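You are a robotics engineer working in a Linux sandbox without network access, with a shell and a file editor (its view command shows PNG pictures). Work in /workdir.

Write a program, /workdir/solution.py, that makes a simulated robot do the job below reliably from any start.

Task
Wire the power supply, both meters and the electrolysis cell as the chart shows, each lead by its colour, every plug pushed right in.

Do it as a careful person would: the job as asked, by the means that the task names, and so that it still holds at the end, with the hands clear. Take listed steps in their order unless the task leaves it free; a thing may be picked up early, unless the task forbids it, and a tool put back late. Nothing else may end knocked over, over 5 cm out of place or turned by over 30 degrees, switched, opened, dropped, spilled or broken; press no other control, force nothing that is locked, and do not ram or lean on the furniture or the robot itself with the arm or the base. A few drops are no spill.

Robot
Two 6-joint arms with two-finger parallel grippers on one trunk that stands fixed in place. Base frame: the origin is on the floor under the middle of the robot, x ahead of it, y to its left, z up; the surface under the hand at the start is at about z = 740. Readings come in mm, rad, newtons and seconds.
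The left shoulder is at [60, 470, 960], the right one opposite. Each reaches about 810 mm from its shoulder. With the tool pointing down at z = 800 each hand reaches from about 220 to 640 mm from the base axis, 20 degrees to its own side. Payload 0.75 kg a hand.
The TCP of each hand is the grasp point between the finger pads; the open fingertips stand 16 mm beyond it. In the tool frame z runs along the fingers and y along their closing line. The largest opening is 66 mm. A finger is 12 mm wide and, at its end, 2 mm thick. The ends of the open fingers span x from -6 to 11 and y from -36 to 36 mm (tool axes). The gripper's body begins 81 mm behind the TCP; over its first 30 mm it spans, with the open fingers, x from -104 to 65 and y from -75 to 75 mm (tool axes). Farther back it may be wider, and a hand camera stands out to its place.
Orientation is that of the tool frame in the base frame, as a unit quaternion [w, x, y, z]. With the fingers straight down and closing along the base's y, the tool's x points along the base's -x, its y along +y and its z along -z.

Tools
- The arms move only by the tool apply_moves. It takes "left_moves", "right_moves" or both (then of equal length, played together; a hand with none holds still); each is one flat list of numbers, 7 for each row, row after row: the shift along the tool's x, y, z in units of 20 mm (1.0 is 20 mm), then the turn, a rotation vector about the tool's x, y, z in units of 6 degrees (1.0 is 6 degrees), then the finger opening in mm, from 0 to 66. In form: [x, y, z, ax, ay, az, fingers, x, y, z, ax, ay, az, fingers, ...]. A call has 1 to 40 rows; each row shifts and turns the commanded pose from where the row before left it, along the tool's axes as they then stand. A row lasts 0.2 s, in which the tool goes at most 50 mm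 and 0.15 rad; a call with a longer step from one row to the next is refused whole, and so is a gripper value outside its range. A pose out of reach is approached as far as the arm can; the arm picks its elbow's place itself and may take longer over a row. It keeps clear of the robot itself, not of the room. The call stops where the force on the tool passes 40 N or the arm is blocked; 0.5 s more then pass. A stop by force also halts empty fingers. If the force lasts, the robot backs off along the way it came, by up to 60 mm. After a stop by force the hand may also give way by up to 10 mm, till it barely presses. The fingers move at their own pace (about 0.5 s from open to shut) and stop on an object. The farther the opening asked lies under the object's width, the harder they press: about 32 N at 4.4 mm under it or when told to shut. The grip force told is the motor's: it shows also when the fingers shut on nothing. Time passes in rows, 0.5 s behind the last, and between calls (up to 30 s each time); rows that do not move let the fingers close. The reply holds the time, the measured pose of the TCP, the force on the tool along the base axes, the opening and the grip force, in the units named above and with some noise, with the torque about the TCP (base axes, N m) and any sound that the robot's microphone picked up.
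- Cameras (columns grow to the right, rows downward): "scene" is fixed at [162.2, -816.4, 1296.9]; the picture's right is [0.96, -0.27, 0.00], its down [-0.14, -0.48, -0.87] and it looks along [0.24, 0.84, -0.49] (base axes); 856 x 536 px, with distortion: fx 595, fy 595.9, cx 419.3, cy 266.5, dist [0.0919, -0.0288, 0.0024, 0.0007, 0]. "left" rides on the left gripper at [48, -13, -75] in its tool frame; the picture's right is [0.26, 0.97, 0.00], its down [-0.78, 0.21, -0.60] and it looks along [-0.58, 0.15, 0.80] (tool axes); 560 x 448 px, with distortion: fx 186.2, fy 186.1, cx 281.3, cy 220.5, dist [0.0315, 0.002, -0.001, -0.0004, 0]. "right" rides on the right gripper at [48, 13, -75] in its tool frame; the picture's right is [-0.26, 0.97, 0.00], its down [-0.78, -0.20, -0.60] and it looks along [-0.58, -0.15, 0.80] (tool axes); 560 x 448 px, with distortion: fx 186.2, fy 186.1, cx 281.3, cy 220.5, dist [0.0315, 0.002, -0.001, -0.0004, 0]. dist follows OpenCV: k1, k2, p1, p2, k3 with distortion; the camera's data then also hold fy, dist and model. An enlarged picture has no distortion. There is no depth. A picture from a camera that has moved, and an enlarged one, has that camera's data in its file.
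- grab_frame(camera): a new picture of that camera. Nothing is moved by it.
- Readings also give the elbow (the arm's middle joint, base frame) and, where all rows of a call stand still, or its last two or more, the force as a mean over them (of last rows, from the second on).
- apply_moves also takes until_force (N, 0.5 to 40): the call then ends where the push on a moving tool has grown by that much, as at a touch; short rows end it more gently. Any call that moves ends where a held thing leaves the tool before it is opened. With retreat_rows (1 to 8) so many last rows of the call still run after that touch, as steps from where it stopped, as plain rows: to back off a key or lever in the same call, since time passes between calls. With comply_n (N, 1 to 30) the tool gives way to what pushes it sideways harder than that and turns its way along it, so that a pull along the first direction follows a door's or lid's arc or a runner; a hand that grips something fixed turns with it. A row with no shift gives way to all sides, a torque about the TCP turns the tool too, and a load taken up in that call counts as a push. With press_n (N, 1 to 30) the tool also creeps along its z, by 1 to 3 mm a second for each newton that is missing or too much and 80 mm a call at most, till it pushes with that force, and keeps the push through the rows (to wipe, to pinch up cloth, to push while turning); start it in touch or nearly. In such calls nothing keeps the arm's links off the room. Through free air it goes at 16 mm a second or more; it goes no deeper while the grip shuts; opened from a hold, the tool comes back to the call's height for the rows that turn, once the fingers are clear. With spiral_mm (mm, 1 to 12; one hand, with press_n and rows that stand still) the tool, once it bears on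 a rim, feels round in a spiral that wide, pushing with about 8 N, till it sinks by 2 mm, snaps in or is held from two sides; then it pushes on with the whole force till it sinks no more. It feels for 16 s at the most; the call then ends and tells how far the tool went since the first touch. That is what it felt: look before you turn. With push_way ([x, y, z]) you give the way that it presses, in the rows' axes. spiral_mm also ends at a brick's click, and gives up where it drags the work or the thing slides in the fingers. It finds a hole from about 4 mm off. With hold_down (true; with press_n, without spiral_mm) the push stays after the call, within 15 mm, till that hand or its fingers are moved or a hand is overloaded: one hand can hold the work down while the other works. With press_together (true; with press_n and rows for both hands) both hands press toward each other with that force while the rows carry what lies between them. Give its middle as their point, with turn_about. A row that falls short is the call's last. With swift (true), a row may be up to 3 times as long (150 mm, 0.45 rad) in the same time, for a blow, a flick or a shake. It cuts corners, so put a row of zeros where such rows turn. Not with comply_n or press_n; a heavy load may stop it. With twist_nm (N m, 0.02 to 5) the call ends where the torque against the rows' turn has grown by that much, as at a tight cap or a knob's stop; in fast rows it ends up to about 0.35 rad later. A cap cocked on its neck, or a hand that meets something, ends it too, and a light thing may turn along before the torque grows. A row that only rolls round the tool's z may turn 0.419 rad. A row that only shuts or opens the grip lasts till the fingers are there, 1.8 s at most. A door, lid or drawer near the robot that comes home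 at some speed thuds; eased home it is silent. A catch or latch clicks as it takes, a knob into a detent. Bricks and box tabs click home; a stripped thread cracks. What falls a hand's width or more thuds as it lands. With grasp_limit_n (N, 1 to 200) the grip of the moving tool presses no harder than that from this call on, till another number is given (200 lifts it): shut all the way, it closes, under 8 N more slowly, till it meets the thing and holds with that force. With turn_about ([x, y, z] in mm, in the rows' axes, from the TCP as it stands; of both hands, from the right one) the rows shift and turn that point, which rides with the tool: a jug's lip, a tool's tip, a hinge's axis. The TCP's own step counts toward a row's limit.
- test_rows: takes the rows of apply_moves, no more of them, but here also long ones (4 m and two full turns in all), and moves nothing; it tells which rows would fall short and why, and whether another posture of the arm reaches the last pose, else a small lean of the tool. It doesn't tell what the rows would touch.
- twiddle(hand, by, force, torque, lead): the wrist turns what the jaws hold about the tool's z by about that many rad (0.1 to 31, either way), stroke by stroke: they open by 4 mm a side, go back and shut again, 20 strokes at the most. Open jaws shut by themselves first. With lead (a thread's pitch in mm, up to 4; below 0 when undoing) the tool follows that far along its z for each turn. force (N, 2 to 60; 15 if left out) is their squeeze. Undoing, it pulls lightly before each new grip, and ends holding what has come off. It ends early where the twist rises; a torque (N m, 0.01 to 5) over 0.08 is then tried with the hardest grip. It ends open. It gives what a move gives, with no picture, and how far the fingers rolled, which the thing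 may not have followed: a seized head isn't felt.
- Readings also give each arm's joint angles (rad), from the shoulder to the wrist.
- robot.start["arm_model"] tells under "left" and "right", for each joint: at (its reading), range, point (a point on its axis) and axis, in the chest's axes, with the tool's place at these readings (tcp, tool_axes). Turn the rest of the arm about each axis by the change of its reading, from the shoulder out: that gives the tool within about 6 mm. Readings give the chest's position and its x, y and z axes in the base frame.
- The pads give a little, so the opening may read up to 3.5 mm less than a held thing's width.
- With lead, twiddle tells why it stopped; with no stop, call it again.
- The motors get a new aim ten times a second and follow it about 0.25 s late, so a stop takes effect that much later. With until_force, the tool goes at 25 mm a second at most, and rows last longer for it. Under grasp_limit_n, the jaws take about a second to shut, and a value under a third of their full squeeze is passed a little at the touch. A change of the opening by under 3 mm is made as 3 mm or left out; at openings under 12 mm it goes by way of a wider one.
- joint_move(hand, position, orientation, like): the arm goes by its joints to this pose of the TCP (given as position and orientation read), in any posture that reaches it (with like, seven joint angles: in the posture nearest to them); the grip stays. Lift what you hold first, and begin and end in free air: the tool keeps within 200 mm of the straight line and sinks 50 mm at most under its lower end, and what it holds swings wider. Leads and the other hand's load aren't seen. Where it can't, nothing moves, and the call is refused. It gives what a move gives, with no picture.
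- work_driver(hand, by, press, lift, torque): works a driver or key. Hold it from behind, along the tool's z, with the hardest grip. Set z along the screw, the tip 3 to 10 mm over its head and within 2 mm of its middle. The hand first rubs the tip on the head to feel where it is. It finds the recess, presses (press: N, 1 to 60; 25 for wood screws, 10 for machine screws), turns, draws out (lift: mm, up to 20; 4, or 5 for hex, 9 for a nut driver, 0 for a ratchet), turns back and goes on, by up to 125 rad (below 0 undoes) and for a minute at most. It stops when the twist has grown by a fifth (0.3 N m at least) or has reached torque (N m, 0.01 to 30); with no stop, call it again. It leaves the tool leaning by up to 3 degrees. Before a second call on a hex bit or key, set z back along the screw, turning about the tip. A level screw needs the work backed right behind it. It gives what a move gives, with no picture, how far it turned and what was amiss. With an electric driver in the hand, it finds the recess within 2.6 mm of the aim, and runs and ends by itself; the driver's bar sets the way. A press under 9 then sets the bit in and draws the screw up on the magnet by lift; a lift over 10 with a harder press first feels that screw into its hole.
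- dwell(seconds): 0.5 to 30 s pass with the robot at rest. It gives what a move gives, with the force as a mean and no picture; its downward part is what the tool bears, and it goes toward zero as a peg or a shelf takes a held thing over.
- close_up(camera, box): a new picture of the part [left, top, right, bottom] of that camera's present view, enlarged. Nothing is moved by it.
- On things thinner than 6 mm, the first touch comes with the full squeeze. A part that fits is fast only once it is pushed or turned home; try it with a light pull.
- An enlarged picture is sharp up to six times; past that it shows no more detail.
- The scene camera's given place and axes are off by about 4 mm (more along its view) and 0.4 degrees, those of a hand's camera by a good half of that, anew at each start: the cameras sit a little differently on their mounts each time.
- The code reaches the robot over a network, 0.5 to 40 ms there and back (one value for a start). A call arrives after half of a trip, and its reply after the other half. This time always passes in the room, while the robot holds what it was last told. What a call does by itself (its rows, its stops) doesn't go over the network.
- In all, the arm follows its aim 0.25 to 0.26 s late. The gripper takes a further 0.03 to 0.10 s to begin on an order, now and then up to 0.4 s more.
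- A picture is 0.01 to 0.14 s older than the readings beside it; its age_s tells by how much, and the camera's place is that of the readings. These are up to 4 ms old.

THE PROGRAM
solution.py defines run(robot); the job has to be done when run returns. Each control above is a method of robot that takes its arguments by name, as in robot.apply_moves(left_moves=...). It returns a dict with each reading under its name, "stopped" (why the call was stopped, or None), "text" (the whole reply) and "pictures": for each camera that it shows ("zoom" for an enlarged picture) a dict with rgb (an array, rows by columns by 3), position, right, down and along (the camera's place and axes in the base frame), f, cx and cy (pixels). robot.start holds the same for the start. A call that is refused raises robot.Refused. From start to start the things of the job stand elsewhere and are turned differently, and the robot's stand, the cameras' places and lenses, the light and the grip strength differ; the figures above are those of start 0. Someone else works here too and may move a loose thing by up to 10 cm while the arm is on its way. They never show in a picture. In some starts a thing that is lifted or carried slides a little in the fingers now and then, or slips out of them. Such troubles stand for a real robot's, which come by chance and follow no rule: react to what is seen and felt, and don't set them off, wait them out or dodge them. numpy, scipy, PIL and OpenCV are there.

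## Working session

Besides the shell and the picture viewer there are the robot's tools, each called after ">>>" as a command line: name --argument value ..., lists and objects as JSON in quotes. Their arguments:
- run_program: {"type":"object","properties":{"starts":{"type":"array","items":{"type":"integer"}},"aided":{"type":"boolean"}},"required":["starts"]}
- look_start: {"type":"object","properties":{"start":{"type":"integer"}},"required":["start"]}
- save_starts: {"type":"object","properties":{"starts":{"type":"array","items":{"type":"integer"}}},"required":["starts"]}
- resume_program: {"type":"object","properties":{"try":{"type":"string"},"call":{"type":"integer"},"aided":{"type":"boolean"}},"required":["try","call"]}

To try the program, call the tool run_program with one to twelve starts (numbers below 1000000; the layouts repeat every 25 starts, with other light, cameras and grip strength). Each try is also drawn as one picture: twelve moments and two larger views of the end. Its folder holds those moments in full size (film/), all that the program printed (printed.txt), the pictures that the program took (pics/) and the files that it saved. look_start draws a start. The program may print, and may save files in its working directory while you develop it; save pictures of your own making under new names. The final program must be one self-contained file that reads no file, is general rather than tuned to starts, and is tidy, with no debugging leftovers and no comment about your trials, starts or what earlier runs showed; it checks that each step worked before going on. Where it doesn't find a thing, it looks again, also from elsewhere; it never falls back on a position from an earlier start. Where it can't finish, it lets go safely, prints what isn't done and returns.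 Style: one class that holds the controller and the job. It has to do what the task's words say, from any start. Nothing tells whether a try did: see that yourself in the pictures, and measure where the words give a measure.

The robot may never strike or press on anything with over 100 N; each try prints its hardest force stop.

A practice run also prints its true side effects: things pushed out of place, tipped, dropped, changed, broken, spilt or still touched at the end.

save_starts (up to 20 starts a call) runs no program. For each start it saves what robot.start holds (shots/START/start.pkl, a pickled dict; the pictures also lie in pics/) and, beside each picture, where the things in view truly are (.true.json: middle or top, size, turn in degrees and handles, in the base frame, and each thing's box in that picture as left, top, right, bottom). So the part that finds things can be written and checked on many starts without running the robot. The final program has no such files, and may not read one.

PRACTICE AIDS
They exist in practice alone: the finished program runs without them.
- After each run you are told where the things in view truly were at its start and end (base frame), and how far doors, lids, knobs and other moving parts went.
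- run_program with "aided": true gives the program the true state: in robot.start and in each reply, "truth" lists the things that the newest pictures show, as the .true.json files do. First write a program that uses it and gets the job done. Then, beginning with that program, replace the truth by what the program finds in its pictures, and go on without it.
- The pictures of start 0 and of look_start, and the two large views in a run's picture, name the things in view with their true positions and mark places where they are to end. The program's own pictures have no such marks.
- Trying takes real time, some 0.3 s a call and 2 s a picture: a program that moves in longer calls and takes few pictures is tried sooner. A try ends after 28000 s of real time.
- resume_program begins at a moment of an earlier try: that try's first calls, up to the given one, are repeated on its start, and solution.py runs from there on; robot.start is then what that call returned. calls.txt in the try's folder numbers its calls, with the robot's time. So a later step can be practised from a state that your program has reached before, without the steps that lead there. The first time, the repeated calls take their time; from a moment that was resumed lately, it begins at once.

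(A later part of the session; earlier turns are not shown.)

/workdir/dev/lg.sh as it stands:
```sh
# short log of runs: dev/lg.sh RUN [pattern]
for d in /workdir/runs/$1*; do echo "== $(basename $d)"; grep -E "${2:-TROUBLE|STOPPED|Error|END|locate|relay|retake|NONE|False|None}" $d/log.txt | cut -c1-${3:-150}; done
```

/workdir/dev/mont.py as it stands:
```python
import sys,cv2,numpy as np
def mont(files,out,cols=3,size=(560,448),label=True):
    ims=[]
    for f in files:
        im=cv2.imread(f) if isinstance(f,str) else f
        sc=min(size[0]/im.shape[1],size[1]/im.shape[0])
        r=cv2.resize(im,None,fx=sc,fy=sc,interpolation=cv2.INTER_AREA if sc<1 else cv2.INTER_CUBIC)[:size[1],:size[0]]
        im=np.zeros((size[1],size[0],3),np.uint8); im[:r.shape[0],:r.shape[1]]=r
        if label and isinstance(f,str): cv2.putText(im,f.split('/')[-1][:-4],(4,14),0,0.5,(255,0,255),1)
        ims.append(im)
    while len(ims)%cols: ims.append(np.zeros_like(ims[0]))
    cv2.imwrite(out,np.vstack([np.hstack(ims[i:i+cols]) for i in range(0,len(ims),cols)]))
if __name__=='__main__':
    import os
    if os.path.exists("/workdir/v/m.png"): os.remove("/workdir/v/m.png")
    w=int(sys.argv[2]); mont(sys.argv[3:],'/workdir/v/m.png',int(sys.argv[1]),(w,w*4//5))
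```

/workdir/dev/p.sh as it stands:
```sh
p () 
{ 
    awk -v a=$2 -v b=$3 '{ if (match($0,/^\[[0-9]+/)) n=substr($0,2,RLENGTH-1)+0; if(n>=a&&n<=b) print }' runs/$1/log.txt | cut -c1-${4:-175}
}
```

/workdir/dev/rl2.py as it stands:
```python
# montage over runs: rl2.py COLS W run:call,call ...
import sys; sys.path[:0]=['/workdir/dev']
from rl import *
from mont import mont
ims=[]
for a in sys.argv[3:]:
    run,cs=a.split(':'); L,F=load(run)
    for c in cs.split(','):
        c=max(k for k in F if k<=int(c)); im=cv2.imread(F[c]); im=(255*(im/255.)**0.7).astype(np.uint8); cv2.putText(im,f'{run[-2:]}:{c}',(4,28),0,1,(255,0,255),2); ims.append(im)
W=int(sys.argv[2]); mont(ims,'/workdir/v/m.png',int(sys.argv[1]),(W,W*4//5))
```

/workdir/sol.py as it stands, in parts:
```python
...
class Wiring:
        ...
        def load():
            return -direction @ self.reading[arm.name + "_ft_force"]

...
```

```bash
cd /workdir; ls runs/029_start10 | head -20; ls runs/029_start10/film | head -30; cat dev/t42.py | head -30; sh dev/lg.sh 029 "TROUBLE|STOPPED|Error|END|locate|retake|None|SNAG|TANGLED|push \(.*False|rim" 135
```

```text
calls.txt
film
film.png
log.pkl
log.txt
pics
printed.txt
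snap.pkl
solution.py
00_0s.png
01_38s.png
02_92s.png
03_131s.png
04_214s.png
05_296s.png
06_459s.png
07_636s.png
08_787s.png
09_922s.png
10_1134s.png
11_1262s.png
# sight_plugged: measured vs true depth
import sys,re,glob,pickle,numpy as np
sys.path.insert(0,'/workdir'); from sol import DEVICES
NM={'supply':'power supply','cell':'electrolysis cell'}
R=[]
for d in sorted(sum([glob.glob(f'/workdir/runs/{r}_*') for r in sys.argv[1].split(',')],[])):
    L=pickle.load(open(d+'/log.pkl','rb'))
    for l in open(d+'/log.txt'):
        m=re.search(r"\[(\d+) .*sight_plugged (\w+) \('(\w+)', (\d)\) depth (\S+) true \[(.*?)\] h(\S+)",l)
        if not m: continue
        T=L[int(m[1])][2]['truth']; dv=[t for t in T if t['name']==NM.get(m[3],m[3])]
        if not dv: continue
        h=np.radians(dv[0]['yaw']+90); c=np.array(m[6].split(', '),float)[:2]; t=(c-np.array(dv[0]['centre'][:2]))@[np.cos(h),np.sin(h)]+60+27
        e=np.nan if m[5]=='None' else float(m[5]); R.append((e,t))
        if not abs(e-t)<1.5 or e<15: print(d[-12:],m[1],m[2],m[3],m[4],'est',e,'true %.1f'%t)
R=np.array(R); print(len(R),np.nanpercentile(R[:,0]-R[:,1],[2,10,50,90,98]))
== 029_start0
[573 697s] plan_relay ('cell', 3) TANGLED right (25, 25, 0, 0) from [ 492.4 -289.6  742.4] h-33.9 p-0.0 to [ 467.1 -349.6  746. ] h0.0 
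[591 722s] plan_relay ('cell', 3) TANGLED right (25, 25, 0, 0) from [ 490.3 -286.7  743.9] h-34.2 p-0.0 to [ 467.1 -224.   746. ] h0.0 
END 10 calls 688 real 795
== 029_start1
[251 326s] take left black (25, 0, 0, 0) width 11.0 grip 28.8 SNAGGED
[251 326s] plan_relay ('supply', 0) TANGLED left (25, 0, 0, 0) from [389.5 171.4 743.8] h14.3 p0.1 to [369.5 226.1 746. ] h0.0 p0.0
[261 342s] locate ammeter sup 537.2,259.1,0.5 amm 510.9,111.2,-9.3 cel 535.7,-114.1,-0.5 vol 519.6,-278.5,-3.9
[323 422s] push ('supply', 0) calls 11 snapped False
[339 439s] retake left ('supply', 0)
[478] TROUBLE the blue plug can't be taken as planned
   STOPPED 708 stopped in row 5 (left hand): the arm was blocked; the commanded pose is no
END 10 calls 748 real 832
== 029_start10
[151] TROUBLE the fingers didn't close on the plug alone
   STOPPED 329 stopped in row 5 (right hand): the arm was blocked; the commanded pose is n
[450] TROUBLE the yellow plug can't be taken as planned
[567] TROUBLE a plug lies where no hand can take it
[567 833s] plan_relay ('ammeter', 0) TANGLED left (25, -25, 0, -6) from [493.4 249.4 745.9] h32.8 p-0.2 to [467.5 294.4 746. ] h0.0 p0.
[580] TROUBLE something is in the fingers' way at the red plug
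[582 859s] plan_relay ('ammeter', 0) TANGLED left (25, 25, 0, 0) from [502. 225. 746.] h11.1 p-0.1 to [467.5 255.  746. ] h0.0 p0.0
[597] TROUBLE something is in the fingers' way at the red plug
[771 1086s] plan_relay ('ammeter', 0) TANGLED left (25, 25, 0, 0) from [500.2 219.9 745.9] h4.4 p-0.4 to [467.7 189.9 746. ] h0.0 p0.0
[788] TROUBLE something is in the fingers' way at the red plug
[790] TROUBLE a plug lies where no hand can take it
[790 1113s] plan_relay ('ammeter', 0) TANGLED left (25, 25, 0, -6) from [500.2 217.4 745.9] h0.6 p-0.4 to [467.7 187.4 746. ] h0.0 p0.0
[807 1138s] plan_relay ('ammeter', 0) TANGLED left (25, 25, 0, -6) from [508.3 221.3 746.2] h0.9 p-0.1 to [467.7 191.3 746. ] h0.0 p0.0
END 10 calls 907 real 1046
== 029_start123
[47 73s] locate supply sup 494.2,272.1,5.0 amm 477.4,83.1,0.4 cel 471.5,-108.0,4.7 vol 480.1,-304.4,4.4
[381 485s] push ('voltmeter', 0) calls 12 snapped False
[397 502s] retake right ('voltmeter', 0)
END 10 calls 731 real 816
== 029_start2
   STOPPED 105 stopped in row 5 (left hand): the force on the tool passed its limit at 40 
[106 150s] push ('supply', 0) calls 16 snapped False
[121 168s] retake left ('supply', 0)
   STOPPED 188 stopped in row 5 (left hand): the arm was blocked; the commanded pose is no
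[256 340s] push ('voltmeter', 0) calls 15 snapped False
[273 358s] locate voltmeter sup 483.2,374.0,-0.9 amm 483.2,182.3,0.2 cel 485.4,-7.7,0.2 vol 481.0,-182.1,0.9
[286 374s] retake right ('voltmeter', 0)
[618] TROUBLE the red plug can't be taken as planned
END 10 calls 789 real 892
== 029_start20
   STOPPED 461 stopped in row 5 (left hand): the force on the tool passed its limit at 40 
[462 574s] push ('supply', 0) calls 8 snapped False
[478 592s] retake left ('supply', 0)
END 10 calls 693 real 826
== 029_start21
   STOPPED 97 stopped in row 5 (left hand): the arm was blocked; the commanded pose is no
   STOPPED 98 stopped in row 5 (left hand): the arm was blocked; the commanded pose is no
   STOPPED 99 stopped in row 6 (left hand): the arm was blocked; the commanded pose is no
[100 140s] push ('cell', 0) calls 11 snapped False
[116 157s] retake left ('cell', 0)
[385] TROUBLE the red plug can't be taken as planned
[623 798s] plan_relay ('voltmeter', 0) TANGLED left (25, -42, 0, 0) from [488.3  77.5 745.9] h44.0 p-0.2 to [462.2 137.5 746. ] h0.0 p0
[642 824s] plan_relay ('voltmeter', 0) TANGLED left (25, -42, 0, 0) from [486.4  75.3 744.1] h44.5 p0.1 to [462.2  42.2 746. ] h0.0 p0.
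[664] TROUBLE something is in the fingers' way at the green plug
[667 874s] plan_relay ('voltmeter', 0) TANGLED left (25, 0, 0, 7) from [473.8  41.9 745.9] h3.6 p-0.4 to [453.8  -3.1 746. ] h0.0 p0.0
[684 898s] plan_relay ('voltmeter', 0) TANGLED left (25, 0, 0, 7) from [472.3  39.9 743.5] h3.8 p0.3 to [452.3  -5.1 746. ] h0.0 p0.0
END 10 calls 780 real 925
== 029_start23
   STOPPED 188 stopped in row 4 (right hand): the force on the tool passed its limit at 45
   STOPPED 436 stopped in row 4 (left hand): the force on the tool passed its limit at 40 
[437 553s] push ('supply', 1) calls 16 snapped False
[453 570s] retake left ('supply', 1)
END 10 calls 725 real 808
== 029_start4
END 10 calls 668 real 750
== 029_start5
   STOPPED 95 stopped in row 5 (left hand): the arm was blocked; the commanded pose is no
   STOPPED 96 stopped in row 5 (left hand): the arm was blocked; the commanded pose is no
   STOPPED 97 stopped in row 6 (left hand): the arm was blocked; the commanded pose is no
   STOPPED 98 stopped in row 5 (left hand): the arm was blocked; the commanded pose is no
[99 136s] push ('cell', 1) calls 12 snapped False
[116 154s] retake left ('cell', 1)
[726] TROUBLE the blue plug didn't find its socket
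[733 874s] plan_relay ('cell', 3) TANGLED right (25, 0, 0, 7) from [ 322.2 -242.2  745.9] h-0.5 p-0.0 to [ 324.3 -272.2  746. ] h0.0 p0
[750 898s] plan_relay ('cell', 3) TANGLED right (25, 0, 0, 7) from [ 323.9 -242.4  744. ] h-0.9 p0.0 to [ 324.3 -272.4  746. ] h0.0 p0.
END 10 calls 905 real 909
== 029_start6
END 10 calls 659 real 766
== 029_start9
[618] TROUBLE the blue plug can't be taken as planned
END 10 calls 702 real 818
```

```bash
cd /workdir && python3 dev/t42.py 029; . dev/p.sh; p 029_start5 600 730 150 | grep -v "play tip" | cut -c1-170; echo; p 029_start1 251 266 170;
```

```text
s/029_start1 329 black supply 0 est 10.3 true 10.0
/029_start10 902 red supply 1 est 14.8 true 14.0
029_start123 104 black supply 0 est 17.1 true 15.4
029_start123 387 green voltmeter 0 est 9.4 true 10.0
s/029_start2 112 black supply 0 est 10.5 true 11.0
s/029_start2 276 green voltmeter 0 est 11.2 true 11.0
/029_start20 468 black supply 0 est 14.1 true 14.0
/029_start21 106 yellow cell 0 est 10.5 true 12.0
/029_start23 314 yellow ammeter 1 est 17.0 true 15.0
/029_start23 443 red supply 1 est 11.8 true 12.0
s/029_start5 105 green cell 1 est 10.8 true 10.0
s/029_start6 452 red ammeter 0 est 20.0 true 16.0
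248 [-0.63514461 -0.48925902  0.          0.7         1.20186797]
[602 757s] sight_sockets [('cel', 3, 0.46)] moved [0.1 0.  0. ] hand [-0.1 -0.  -0.1] now [488.2 -43.    0. ] true [486. -47.] 0
[610 763s] sight_sockets [('cel', 3, 0.44)] moved [ 0.3 -0.2 -0. ] hand [-0.   0.1 -0.1] now [488.5 -43.1  -0. ] true [486. -47.] 0
[614 768s] push light('cell', 3) calls 4 snapped False
[615 768s] sight_sockets [('cel', 3, 0.38)] moved [-3.5 -7.5 -0.6] hand [0.1 1.4 0.1] now [485.  -50.7  -0.6] true [486. -47.] 0
[618 774s] sight_held [ 442.7 -116.9  775.6] h-1.0 p-0.3 true [442.0, -122.0, 775.0] h0 p0 change [ 0.1  0.3 -0. ] [ 0.  -0.1  0. ] pad [ 3.3 -2.1 14.
[619 774s] sight_sockets NONE [('cell', 3)] moved [0. 0. 0.] hand [0. 0. 0.] now [485.  -50.7  -0.6] true [486. -47.] 0
[620 774s] sight_sockets NONE [('cell', 3)] moved [0. 0. 0.] hand [0. 0. 0.] now [485.  -50.7  -0.6] true [486. -47.] 0
[626 778s] sight_sockets NONE [('cell', 3)] moved [0. 0. 0.] hand [0. 0. 0.] now [485.  -50.7  -0.6] true [486. -47.] 0
[633 783s] sight_sockets NONE [('cell', 3)] moved [0. 0. 0.] hand [0. 0. 0.] now [485.  -50.7  -0.6] true [486. -47.] 0
[636 787s] push light('cell', 3) calls 3 snapped False
[637 787s] sight_sockets NONE [('cell', 3)] moved [0. 0. 0.] hand [0. 0. 0.] now [485.  -50.7  -0.6] true [486. -47.] 0
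[640 792s] sight_held [ 443.  -116.4  775.7] h-0.8 p-0.3 true [442.0, -122.0, 775.0] h0 p0 change [-0.2  0.1 -0. ] [ 0. -0.  0.] pad [ 3.3 -2.1 14.1]
[641 792s] sight_sockets NONE [('cell', 3)] moved [0. 0. 0.] hand [0. 0. 0.] now [485.  -50.7  -0.6] true [486. -47.] 0
[642 792s] sight_sockets NONE [('cell', 3)] moved [0. 0. 0.] hand [0. 0. 0.] now [485.  -50.7  -0.6] true [486. -47.] 0
[647 795s] sight_sockets NONE [('cell', 3)] moved [0. 0. 0.] hand [0. 0. 0.] now [485.  -50.7  -0.6] true [486. -47.] 0
[655 800s] sight_sockets NONE [('cell', 3)] moved [0. 0. 0.] hand [0. 0. 0.] now [485.  -50.7  -0.6] true [486. -47.] 0
[658 805s] push light('cell', 3) calls 3 snapped False
[659 805s] sight_sockets NONE [('cell', 3)] moved [0. 0. 0.] hand [0. 0. 0.] now [485.  -50.7  -0.6] true [486. -47.] 0
[662 810s] sight_held [ 440.9 -116.8  774.8] h-0.7 p-0.5 true [440.0, -122.0, 774.0] h0 p0 change [ 0.1 -0.3  0. ] [-0.   0.1 -0. ] pad [ 3.3 -2.1 14.
[663 810s] sight_sockets NONE [('cell', 3)] moved [0. 0. 0.] hand [0. 0. 0.] now [485.  -50.7  -0.6] true [486. -47.] 0
[664 810s] sight_sockets NONE [('cell', 3)] moved [0. 0. 0.] hand [0. 0. 0.] now [485.  -50.7  -0.6] true [486. -47.] 0
[670 814s] sight_sockets NONE [('cell', 3)] moved [0. 0. 0.] hand [0. 0. 0.] now [485.  -50.7  -0.6] true [486. -47.] 0
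[677 818s] sight_sockets NONE [('cell', 3)] moved [0. 0. 0.] hand [0. 0. 0.] now [485.  -50.7  -0.6] true [486. -47.] 0
[680 822s] push light('cell', 3) calls 3 snapped False
[681 822s] sight_sockets NONE [('cell', 3)] moved [0. 0. 0.] hand [0. 0. 0.] now [485.  -50.7  -0.6] true [486. -47.] 0
[684 828s] sight_held [ 441.8 -116.7  775.6] h-0.8 p0.1 true [441.0, -122.0, 775.0] h0 p0 change [ 0.2 -0.3 -0.3] [ 0.1 -0.2  0.1] pad [ 3.3 -2.1 14.1
[685 828s] sight_sockets NONE [('cell', 3)] moved [0. 0. 0.] hand [0. 0. 0.] now [485.  -50.7  -0.6] true [486. -47.] 0
[686 828s] sight_sockets NONE [('cell', 3)] moved [0. 0. 0.] hand [0. 0. 0.] now [485.  -50.7  -0.6] true [486. -47.] 0
[692 831s] sight_sockets NONE [('cell', 3)] moved [0. 0. 0.] hand [0. 0. 0.] now [485.  -50.7  -0.6] true [486. -47.] 0
[699 836s] sight_sockets NONE [('cell', 3)] moved [0. 0. 0.] hand [0. 0. 0.] now [485.  -50.7  -0.6] true [486. -47.] 0
[702 840s] push light('cell', 3) calls 3 snapped False
[703 840s] sight_sockets NONE [('cell', 3)] moved [0. 0. 0.] hand [0. 0. 0.] now [485.  -50.7  -0.6] true [486. -47.] 0
[706 845s] sight_held [ 442.6 -115.7  775.2] h-0.5 p-0.3 true [442.0, -121.0, 775.0] h1 p0 change [-0.1  0.2  0.1] [-0.   0.1 -0.1] pad [ 3.3 -2.1 14.
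[707 845s] sight_sockets NONE [('cell', 3)] moved [0. 0. 0.] hand [0. 0. 0.] now [485.  -50.7  -0.6] true [486. -47.] 0
[708 845s] sight_sockets NONE [('cell', 3)] moved [0. 0. 0.] hand [0. 0. 0.] now [485.  -50.7  -0.6] true [486. -47.] 0
[713 848s] sight_sockets NONE [('cell', 3)] moved [0. 0. 0.] hand [0. 0. 0.] now [485.  -50.7  -0.6] true [486. -47.] 0
[721 854s] sight_sockets NONE [('cell', 3)] moved [0. 0. 0.] hand [0. 0. 0.] now [485.  -50.7  -0.6] true [486. -47.] 0
[724 858s] push light('cell', 3) calls 3 snapped False
[725 858s] sight_sockets NONE [('cell', 3)] moved [0. 0. 0.] hand [0. 0. 0.] now [485.  -50.7  -0.6] true [486. -47.] 0
[726] TROUBLE the blue plug didn't find its socket

[251 326s] sight_held [370.7 165.5 781.2] h15.9 p1.5 true [368.0, 168.0, 781.0] h16 p0 change [ 3.5  0.5 -0.5] [-0.1 -0.7 -0.2] pad [ 2.3  0.9 11.7]
[251 326s] take left black (25, 0, 0, 0) width 11.0 grip 28.8 SNAGGED
[251 326s] plan_relay ('supply', 0) TANGLED left (25, 0, 0, 0) from [389.5 171.4 743.8] h14.3 p0.1 to [369.5 226.1 746. ] h0.0 p0.0
[257 339s] sight_sockets NONE [('ammeter', 0), ('ammeter', 1)] moved [0. 0. 0.] hand [0. 0. 0.] now [536.8  85.4  -0.7] true [504.3 113.5] -12
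[261 342s] survey_from left sup 537.2,259.1,0.5 amm 510.9,111.2,-9.3 cel 535.7,-114.1,-0.5 vol 519.6,-278.5,-3.9 t[ 0.5 -6.5  1.6] w[-0.5 -0.7 -1.9] s1.5
[261 342s] locate ammeter sup 537.2,259.1,0.5 amm 510.9,111.2,-9.3 cel 535.7,-114.1,-0.5 vol 519.6,-278.5,-3.9
[263 346s] sight_sockets [('amm', 0, 0.76), ('amm', 1, 1.0)] moved [-4.5  0.8 -2.5] hand [ 1.4  0.2 -1.3] now [506.4 112.  -11.8] true [504.3 113.5] -12
```

```bash
cd /workdir && . dev/p.sh; p 029_start5 575 616 175; cd dev; python3 rl2.py 5 320 029s5:587,602,610,615,620
```

```text
[576 729s] sight_loose blue [ 321.6 -244.8  743.9] h-0.5 p0.0 true [320.0, -248.0, 746.0] h0 p0 
[588 743s] set_grip {'grasp_limit_n': 15} pad [ 314.1 -242.4  746.9] F [-2.1, -4.6, 9.0] w 11.2 13.3
[589 744s] set_grip {'grasp_limit_n': 200} pad [ 314.1 -242.4  746.9] F [-4.0, -5.7, 9.1] w 10.8 23.7
[591 747s] sight_held [ 290.3 -243.4  776.7] h-1.2 p0.8 true [290.0, -247.0, 777.0] h-1 p0 change [ 0.9 -0.3 -1.2] [ 0.2 -0.7  0.4] pad [ 3.4 -2.1 14.4]
[591 747s] take right blue (30, 0, 0, 0) width 10.4 grip 23.8 
[593 752s] play tip [-26.5   3.   -1. ] h-0.2 F [-2.3, -3.7, 0.9] w 10.4 true [432.0, -110.0, 774.0] h0 p-1 true [486. -47.] 0
[594 752s] sight_sockets [('cel', 3, 0.79)] moved [0.3 0.1 0. ] hand [-0.7 -0.1 -0.1] now [488.2 -43.   -0. ] true [486. -47.] 0
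[595 754s] play tip [-15.5  -1.    0.3] h-0.2 F [-3.3, -3.8, 1.7] w 10.4 true [444.0, -114.0, 775.0] h0 p0 true [486. -47.] 0
[596 754s] sight_held [ 445.2 -109.9  775.5] h-0.1 p-0.2 true [444.0, -114.0, 775.0] h0 p0 change [ 0.3 -0.  -0.3] [-0.   0.  -0.1] pad [ 3.3 -2.1 14.1]
[597 754s] sight_sockets [('cel', 3, 0.53)] moved [0. 0. 0.] hand [-0.1 -0.   0. ] now [488.2 -43.   -0. ] true [486. -47.] 0
[598 755s] play tip [-13.9   0.2   1.4] h0.2 F [-3.9, -4.8, 1.7] w 10.4 true [446.0, -113.0, 776.0] h0 p0 true [486. -47.] 0
[599 756s] play tip [-11.3  -0.7   1.3] h0.1 F [-3.1, -3.9, 1.5] w 10.4 true [449.0, -113.0, 776.0] h0 p0 true [486. -47.] 0
[600 757s] play tip [-8.8  0.5  0.4] h0.2 F [-4.1, -4.5, 1.4] w 10.4 true [451.0, -112.0, 775.0] h0 p0 true [486. -47.] 0
[601 757s] play tip [-5.8 -0.   1.3] h0.2 F [-3.4, -4.7, 1.8] w 10.4 true [454.0, -113.0, 776.0] h0 p0 true [486. -47.] 0
[602 757s] sight_sockets [('cel', 3, 0.46)] moved [0.1 0.  0. ] hand [-0.1 -0.  -0.1] now [488.2 -43.    0. ] true [486. -47.] 0
[603 758s] play tip [-3.7 -0.1  1.2] h0.2 F [-4.7, -4.2, 1.5] w 10.4 true [457.0, -113.0, 776.0] h0 p0 true [486. -47.] 0
[604 759s] play tip [-2.1  0.2  1.2] h0.2 F [-4.1, -4.5, 0.9] w 10.4 true [458.0, -113.0, 776.0] h0 p0 true [486. -47.] 0
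[605 760s] play tip [ 0.3 -0.2  1. ] h0.2 F [-4.3, -4.4, 0.6] w 10.4 true [461.0, -113.0, 776.0] h0 p0 true [486. -47.] 0
[606 760s] play tip [1.5 0.3 0.2] h0.3 F [-4.9, -4.9, 1.6] w 10.4 true [462.0, -113.0, 775.0] h0 p0 true [486. -47.] 0
[607 761s] play tip [1.7 0.2 0.1] h0.2 F [-5.1, -5.3, 2.6] w 10.4 true [462.0, -113.0, 775.0] h0 p-1 true [486. -47.] 0
[608 762s] play tip [2.3 0.1 0. ] h0.1 F [-7.3, -7.4, 3.8] w 10.4 true [462.0, -113.0, 775.0] h0 p-1 true [486. -47.] 0
[609 763s] play tip [ 2.3  0.2 -0. ] h0.2 F [-8.3, -7.3, 3.9] w 10.4 true [462.0, -113.0, 775.0] h0 p-1 true [486. -47.] 0
[610 763s] sight_sockets [('cel', 3, 0.44)] moved [ 0.3 -0.2 -0. ] hand [-0.   0.1 -0.1] now [488.5 -43.1  -0. ] true [486. -47.] 0
[611 764s] play tip [3.9 0.4 0.2] h-0.3 F [-5.9, -2.5, 2.9] w 10.4 true [464.0, -113.0, 775.0] h0 p-1 true [486. -47.] 0
[612 766s] play tip [8.4 0.1 0.4] h0.0 F [-6.3, -2.2, 2.2] w 10.4 true [469.0, -113.0, 775.0] h0 p0 true [486. -47.] 0
[613 768s] play tip [10.2  0.2 -0.1] h-0.3 F [-9.3, -2.2, 3.9] w 10.4 true [470.0, -113.0, 775.0] h0 p0 true [486. -47.] 0
[614 768s] play tip [10.   0.2  0.1] h-0.5 F [-2.2, -4.5, 0.2] w 10.4 true [470.0, -112.0, 775.0] h0 p-1 true [486. -47.] 0
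[614 768s] push light('cell', 3) calls 4 snapped False
[615 768s] sight_sockets [('cel', 3, 0.38)] moved [-3.5 -7.5 -0.6] hand [0.1 1.4 0.1] now [485.  -50.7  -0.6] true [486. -47.] 0
[616 771s] play tip [-7.3  1.1 -1.2] h-1.0 F [4.3, 5.0, -3.6] w 10.4 true [449.0, -120.0, 774.0] h0 p0 true [486. -47.] 0
```

View /workdir/v/m.png

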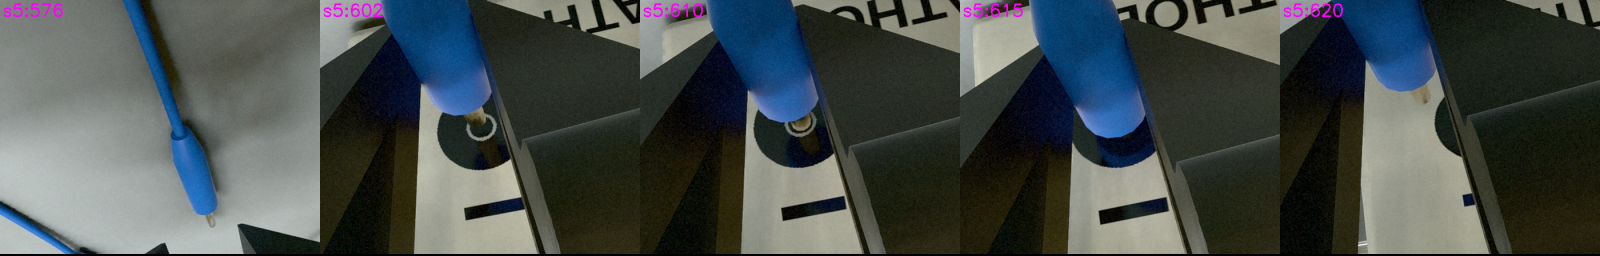

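```bash
cd /workdir && cat > dev/t54.py <<'E'
# when did devices / things move (truth), other than in pushes
import sys,re,glob,pickle,numpy as np
for d in sorted(glob.glob(f'/workdir/runs/{sys.argv[1]}*')):
    L=pickle.load(open(d+'/log.pkl','rb')); last={}; first={}; out=[]
    ev=[(int(m[1]),m[2]) for m in (re.match(r'\[(\d+).*?\] ((?:take|enter|plan_relay|retake|push|search) .{0,28})',l) for l in open(d+'/log.txt')) if m]
    for i,(n,k,o) in enumerate(L):
        for t in o.get('truth') or []:
            if 'plug' in t['name'] or 'lead' in t['name']: continue
            p=np.r_[t['centre'],t['yaw']]; first.setdefault(t['name'],p)
            if t['name'] in last:
                j,q=last[t['name']]
                if p[0]-q[0]<-3.5 or abs(p[1]-q[1])>8 or abs(p[2]-q[2])>3: out.append(f"  {j}-{i} {t['name']} {p-q} after {[e for c,e in ev if c<=i][-1:]}")
            last[t['name']]=i,p
    print(d.split('/')[-1],{n[:5]:(round(np.linalg.norm((last[n][1]-first[n])[:2])),round(last[n][1][3]-first[n][3])) for n in first}); print('\n'.join(out[:12]))
E
python3 dev/t54.py 029
```

```text
029_start0 {'ammet': (4, 4), 'voltm': (3, 0), 'power': (0, 0), 'elect': (5, -3)}

029_start1 {'ammet': (17, 0), 'voltm': (15, 3), 'power': (1, 0), 'elect': (13, 0)}
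  251-253 ammeter [-30.  13.   0. -11.] after ["plan_relay ('supply', 0) TANGLED left ("]
029_start10 {'ammet': (19, 1), 'power': (1, -2), 'voltm': (15, 0), 'elect': (1, 0)}
  555-556 ammeter [14. 10.  0. -1.] after ["push light('ammeter', 1) calls 4 "]
029_start123 {'elect': (10, -4), 'voltm': (7, -4), 'ammet': (1, 0), 'power': (1, 0)}

029_start2 {'ammet': (2, 0), 'elect': (1, 0), 'power': (15, -4), 'voltm': (12, -7)}

029_start20 {'power': (5, 0), 'elect': (1, 0), 'ammet': (10, -1), 'voltm': (20, -4)}

029_start21 {'power': (7, 1), 'elect': (1, 0), 'ammet': (1, 0), 'voltm': (1, 0)}

029_start23 {'voltm': (6, -4), 'ammet': (2, 0), 'power': (9, -4), 'elect': (10, -4)}

029_start4 {'elect': (14, 7), 'ammet': (11, -4), 'power': (0, 0), 'voltm': (15, 12)}

029_start5 {'elect': (11, 3), 'ammet': (6, 3), 'power': (1, 0), 'voltm': (1, 0)}

029_start6 {'ammet': (4, 2), 'elect': (2, 0), 'power': (1, 0), 'voltm': (3, 1)}

029_start9 {'voltm': (17, -4), 'ammet': (1, 0), 'power': (1, -1), 'elect': (13, -3)}
```

```bash
cd /workdir && . dev/p.sh; p 029_start1 26 262 165 | grep -E "take|search|enter|relay|sight_loose"; python3 - <<'E'
import pickle,numpy as np
L=pickle.load(open('/workdir/runs/029_start1/log.pkl','rb'))
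for i in range(249,258):
    n,k,o=L[i]; print(i,n,len(k.get('left_moves',[]))//7,o.get('left_position'),o.get('left_ft_force'),o.get('right_position'),[(t['name'][:8],t['centre']) for t in o.get('truth',[]) if 'amm' in t['name'] or 'yellow p' in t['name']])
E
cd dev; python3 rl2.py 4 400 029s1:234,236,251,257
```

```text
[32 48s] search black calls 6 [ 446.7 -229.5  746. ] h5.8 p0.1 true [447.0, -225.0, 746.0] h7 p0 | [377.9 171.8 746. ] h13.7 p-0.0 true [383.0, 174.0, 746.0] h13 p-2
[34 51s] search green calls 2 [ 414.8 -148.   745.9] h-6.2 p-0.1 true [414.0, -147.0, 746.0] h-5 p0 | [426.1 -38.4 746. ] h-6.4 p-0.1 true [424.0, -37.0, 746.0] h-5 
[36 54s] search blue calls 2 [ 465.9 -305.1  746. ] h6.2 p-0.0 true [466.0, -302.0, 746.0] h8 p0 | [ 477.1 -408.7  745.9] h5.3 p-0.3 true [480.0, -401.0, 746.0] h8 p
[39 62s] search yellow calls 3 [393.7 118.  745.9] h-24.2 p0.1 true [394.0, 119.0, 746.0] h-23 p0 | [369.1  24.4 745.9] h-23.5 p0.0 true [370.0, 26.0, 746.0] h-23 p0
[43 69s] search red calls 4 [452.5 254.7 745.9] h-14.0 p-0.2 true [455.0, 258.0, 746.0] h-13 p0 | [477.4 351.7 745.9] h-14.5 p-0.2 true [478.0, 355.0, 746.0] h-13 p0
[48 81s] sight_loose green [422.8 -39.1 743.8] h-6.3 p0.1 true [424.0, -37.0, 746.0] h-5 p0 
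[65 100s] take right green (25, 0, 0, 0) width 10.6 grip 29.1 
[100 136s] enter green ('cell', 1) roll 0 tip [17.  -1.7 -0.7]
[107 145s] search green calls 2 [ 426.1 -169.2  745.9] h-17.8 p-0.2 true [426.0, -167.0, 746.0] h-17 p0
[110 152s] search red calls 3 [449.2 254.5 745.9] h-14.2 p-0.2 true [455.0, 258.0, 746.0] h-13 p0 | [473.5 350.8 745.9] h-14.9 p-0.3 true [478.0, 355.0, 746.0] h-13 
[114 160s] sight_loose red [456.5 253.8 742.8] h-14.4 p-0.0 true [455.0, 258.0, 746.0] h-13 p0 
[130 179s] take left red (15, 0, 0, 0) width 10.6 grip 25.6 
[163 213s] enter red ('ammeter', 0) roll 0 tip [16.9  0.8 -0.7]
[170 223s] search red calls 2 [453.9 314.6 745.9] h50.2 p-0.1 true [456.0, 319.0, 746.0] h51 p0
[174 231s] sight_loose red [458.2 316.1 745.5] h50.0 p-0.1 true [456.0, 319.0, 746.0] h51 p0 
[189 249s] take left red (25, 0, 0, 0) width 10.6 grip 25.3 
[220 281s] enter red ('supply', 1) roll 0 tip [17.   0.1 -1.2]
[231 300s] search black calls 6 [ 446.  -225.7  745.8] h6.2 p-0.4 true [447.0, -225.0, 746.0] h7 p0 | [382.9 171.3 746.1] h10.4 p0.0 true [384.0, 173.0, 746.0] h14 p
[235 308s] sight_loose black [389.5 171.4 743.8] h14.3 p0.1 true [384.0, 173.0, 746.0] h14 p0 
[251 326s] take left black (25, 0, 0, 0) width 11.0 grip 28.8 SNAGGED
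[251 326s] plan_relay ('supply', 0) TANGLED left (25, 0, 0, 0) from [389.5 171.4 743.8] h14.3 p0.1 to [369.5 226.1 746. ] h0.0 p0.0
249 apply_moves 3 [378.2, 172.5, 758.8] [-2.8, -1.3, 12.8] [296.9, -384.4, 977.3] [('yellow p', [393.0, 120.0, 746.0]), ('yellow p', [370.0, 26.0, 746.0]), ('ammeter', [596.0, 87.0, 801.0])]
250 apply_moves 10 [362.2, 169.0, 793.3] [10.8, -4.0, -3.3] [296.8, -384.4, 977.4] [('yellow p', [393.0, 119.0, 746.0]), ('yellow p', [370.0, 25.0, 746.0]), ('ammeter', [593.0, 88.0, 801.0])]
251 close_up 0 None None None [('yellow p', [393.0, 119.0, 746.0]), ('yellow p', [370.0, 25.0, 746.0]), ('ammeter', [593.0, 88.0, 801.0])]
252 apply_moves 7 [360.1, 224.3, 785.2] [7.4, -6.4, -2.3] [296.8, -384.4, 977.4] [('yellow p', [392.0, 121.0, 746.0]), ('yellow p', [362.0, 32.0, 746.0])]
253 apply_moves 8 [359.6, 227.6, 759.4] [6.0, -2.8, 5.6] [296.8, -384.4, 977.4] [('yellow p', [392.0, 122.0, 746.0]), ('yellow p', [361.0, 34.0, 746.0]), ('ammeter', [563.0, 101.0, 801.0])]
254 apply_moves 3 [362.5, 228.0, 760.3] [0.6, -1.8, 1.1] [296.7, -384.5, 977.5] [('yellow p', [392.0, 122.0, 746.0]), ('yellow p', [359.0, 35.0, 746.0]), ('ammeter', [563.0, 101.0, 801.0])]
255 apply_moves 9 [339.5, 229.7, 797.3] [3.1, -2.9, -4.1] [296.7, -384.5, 977.5] [('yellow p', [392.0, 122.0, 746.0]), ('yellow p', [359.0, 35.0, 746.0]), ('ammeter', [563.0, 101.0, 801.0])]
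256 apply_moves 12 [463.1, 94.6, 870.9] [-3.8, 5.2, 0.5] [296.7, -384.5, 977.6] [('yellow p', [392.0, 122.0, 746.0]), ('yellow p', [359.0, 35.0, 746.0]), ('ammeter', [563.0, 101.0, 801.0])]
257 close_up 0 None None None [('yellow p', [392.0, 122.0, 746.0]), ('yellow p', [359.0, 35.0, 746.0]), ('ammeter', [563.0, 101.0, 801.0])]
```

View /workdir/v/m.png

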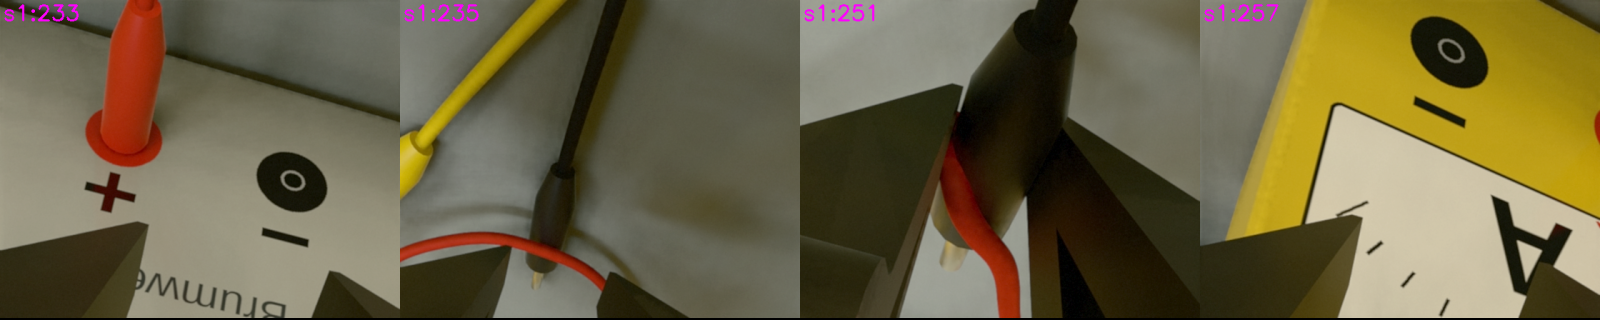

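```bash
cd /workdir && . dev/p.sh; p 029_start10 26 830 165 | grep -E "\] (take|enter|plan_relay|sight_loose|TROUBLE|search red)"; cd dev; python3 rl2.py 4 400 029s10:135,569,584,773
```

```text
[43 69s] search red calls 4 [460.9 267.1 745.9] h-2.6 p-0.3 true [461.0, 270.0, 746.0] h-2 p0 | [465.2 365.8 745.9] h-1.2 p-0.3 true [465.0, 370.0, 746.0] h-2 p0
[47 77s] sight_loose red [465.1 368.9 742.6] h-2.8 p0.1 true [465.0, 370.0, 746.0] h-2 p0 
[63 95s] take left red (15, 0, 0, 0) width 10.6 grip 28.8 
[93 125s] enter red ('supply', 1) roll 0 tip [15.2 -0.5 -0.4]
[100 134s] search red calls 2 [460.7 264.1 745.9] h51.6 p-0.1 true [460.0, 267.0, 746.0] h52 p0
[103 141s] plan_relay ('cell', 3)  right (25, 0, 0, 0) from [ 466.2 -272.8  745.9] h-15.2 p-0.3 to [ 446.3 -182.8  746. ] h0.0 p0.0
[105 149s] sight_loose blue [ 463.4 -269.6  745. ] h-14.8 p0.1 true [460.0, -269.0, 746.0] h-15 p0 
[121 168s] take right blue (25, 0, 0, 0) width 10.6 grip 29.2 
[121 168s] plan_relay ('cell', 3)  right (25, 0, 0, 0) from [ 463.4 -269.6  745. ] h-14.8 p0.1 to [ 446.3 -179.6  746. ] h0.0 p0.0
[134 195s] search red calls 3 [460.9 264.1 745.9] h51.6 p-0.1 true [460.0, 267.0, 746.0] h52 p0
[138 203s] sight_loose red [466.2 269.4 746.5] h52.4 p-0.1 true [460.0, 267.0, 746.0] h52 p0 
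[151] TROUBLE the fingers didn't close on the plug alone
[160 239s] sight_loose green [ 432.2 -120.1  742.7] h-17.1 p-0.0 true [429.0, -120.0, 746.0] h-16 p0 
[176 258s] take right green (20, 0, 0, 0) width 10.6 grip 29.3 
[214 299s] enter green ('voltmeter', 0) roll 0 tip [17.  -6.6 -2.8]
[279 430s] sight_loose black [ 390.9 -201.9  739.6] h-7.0 p0.2 true [387.0, -201.0, 746.0] h-8 p0 
[295 449s] take right black (25, 0, 0, 0) width 10.6 grip 28.6 
[331 488s] enter black ('cell', 2) roll 0 tip [17.  -0.9 -0.3]
[390 610s] sight_loose green [481.   -0.8 744.2] h46.4 p0.1 true [473.0, -4.0, 746.0] h45 p0 
[404 627s] take right green (25, 0, 0, 0) width 10.7 grip 28.3 
[437 663s] enter green ('cell', 1) roll 0 tip [17.  -0.  -0.4]
[450] TROUBLE the yellow plug can't be taken as planned
[454 700s] sight_loose yellow [487.8 -20.8 749.5] h65.3 p-19.0 true [481.0, -24.0, 750.0] h67 p-20 
[468 717s] take right yellow (38, 0, 0, 0) width 10.4 grip 28.8 
[496 745s] enter yellow ('cell', 0) roll 0 tip [15.5  0.3  0.5]
[508 766s] sight_loose yellow [417.   77.3 745.6] h58.6 p-0.1 true [412.0, 74.0, 746.0] h59 p0 
[529 791s] take left yellow (15, 0, 0, 0) width 10.6 grip 32.7 
[560 824s] enter yellow ('ammeter', 1) roll 0 tip [17.   9.8  0.7]
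[567 833s] search red calls 2 [493.4 249.4 745.9] h32.8 p-0.2 true [497.0, 255.0, 746.0] h33 p0
[567] TROUBLE a plug lies where no hand can take it
[567 833s] plan_relay ('ammeter', 0) TANGLED left (25, -25, 0, -6) from [493.4 249.4 745.9] h32.8 p-0.2 to [467.5 294.4 746. ] h0.0 p0.0
[569 840s] sight_loose red [501.6 253.  744.3] h33.7 p-0.3 true [497.0, 255.0, 746.0] h33 p0 OVERLAIN
[580] TROUBLE something is in the fingers' way at the red plug
[582 859s] search red calls 2 [502. 225. 746.] h11.1 p-0.1 true [505.0, 229.0, 746.0] h11 p0
[582 859s] plan_relay ('ammeter', 0) TANGLED left (25, 25, 0, 0) from [502. 225. 746.] h11.1 p-0.1 to [467.5 255.  746. ] h0.0 p0.0
[584 865s] sight_loose red [510.5 229.5 746.3] h10.0 p-0.1 true [505.0, 229.0, 746.0] h11 p0 
[597] TROUBLE something is in the fingers' way at the red plug
[604 896s] sight_loose blue [ 452.1 -177.2  743.6] h-20.0 p-0.1 true [450.0, -177.0, 746.0] h-20 p0 
[619 914s] take right blue (25, 0, 0, 0) width 10.6 grip 28.7 
[651 947s] enter blue ('cell', 3) roll 0 tip [16.5 -0.3  0.2]
[662 964s] sight_loose blue [ 398.6 -319.2  741.5] h-52.3 p0.0 true [398.0, -318.0, 746.0] h-52 p0 
[678 982s] take right blue (20, 0, 0, 0) width 10.6 grip 30.0 
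[709 1014s] enter blue ('voltmeter', 1) roll 0 tip [16.6 -0.6 -0.7]
[721 1033s] sight_loose black [458.2 180.6 742.1] h-3.3 p0.1 true [450.0, 183.0, 746.0] h-4 p0 
[735 1050s] take left black (25, 0, 0, 0) width 10.6 grip 29.1 
[764 1077s] enter black ('supply', 0) roll 0 tip [13.6 -0.2 -0.1]
[771 1086s] search red calls 2 [500.2 219.9 745.9] h4.4 p-0.4 true [502.0, 226.0, 746.0] h6 p0
[771 1086s] plan_relay ('ammeter', 0) TANGLED left (25, 25, 0, 0) from [500.2 219.9 745.9] h4.4 p-0.4 to [467.7 189.9 746. ] h0.0 p0.0
[773 1092s] sight_loose red [507.9 224.4 746.7] h5.0 p-0.1 true [502.0, 226.0, 746.0] h6 p0 
[788] TROUBLE something is in the fingers' way at the red plug
[790 1113s] search red calls 2 [500.2 217.4 745.9] h0.6 p-0.4 true [502.0, 223.0, 746.0] h1 p0
[790] TROUBLE a plug lies where no hand can take it
[790 1113s] plan_relay ('ammeter', 0) TANGLED left (25, 25, 0, -6) from [500.2 217.4 745.9] h0.6 p-0.4 to [467.7 187.4 746. ] h0.0 p0.0
[792 1120s] sight_loose red [508.3 221.3 746.2] h0.9 p-0.1 true [502.0, 223.0, 746.0] h1 p0 
[807 1138s] take left red (25, 25, 0, -6) width 10.6 grip 29.3 
[807 1138s] plan_relay ('ammeter', 0) TANGLED left (25, 25, 0, -6) from [508.3 221.3 746.2] h0.9 p-0.1 to [467.7 191.3 746. ] h0.0 p0.0
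[815 1152s] search red calls 2 [466.7 180.5 745.9] h-28.3 p-0.3 true [468.0, 187.0, 746.0] h-28 p0
[819 1159s] sight_loose red [468.5 183.9 742.4] h-28.1 p0.0 true [468.0, 187.0, 746.0] h-28 p0 
```

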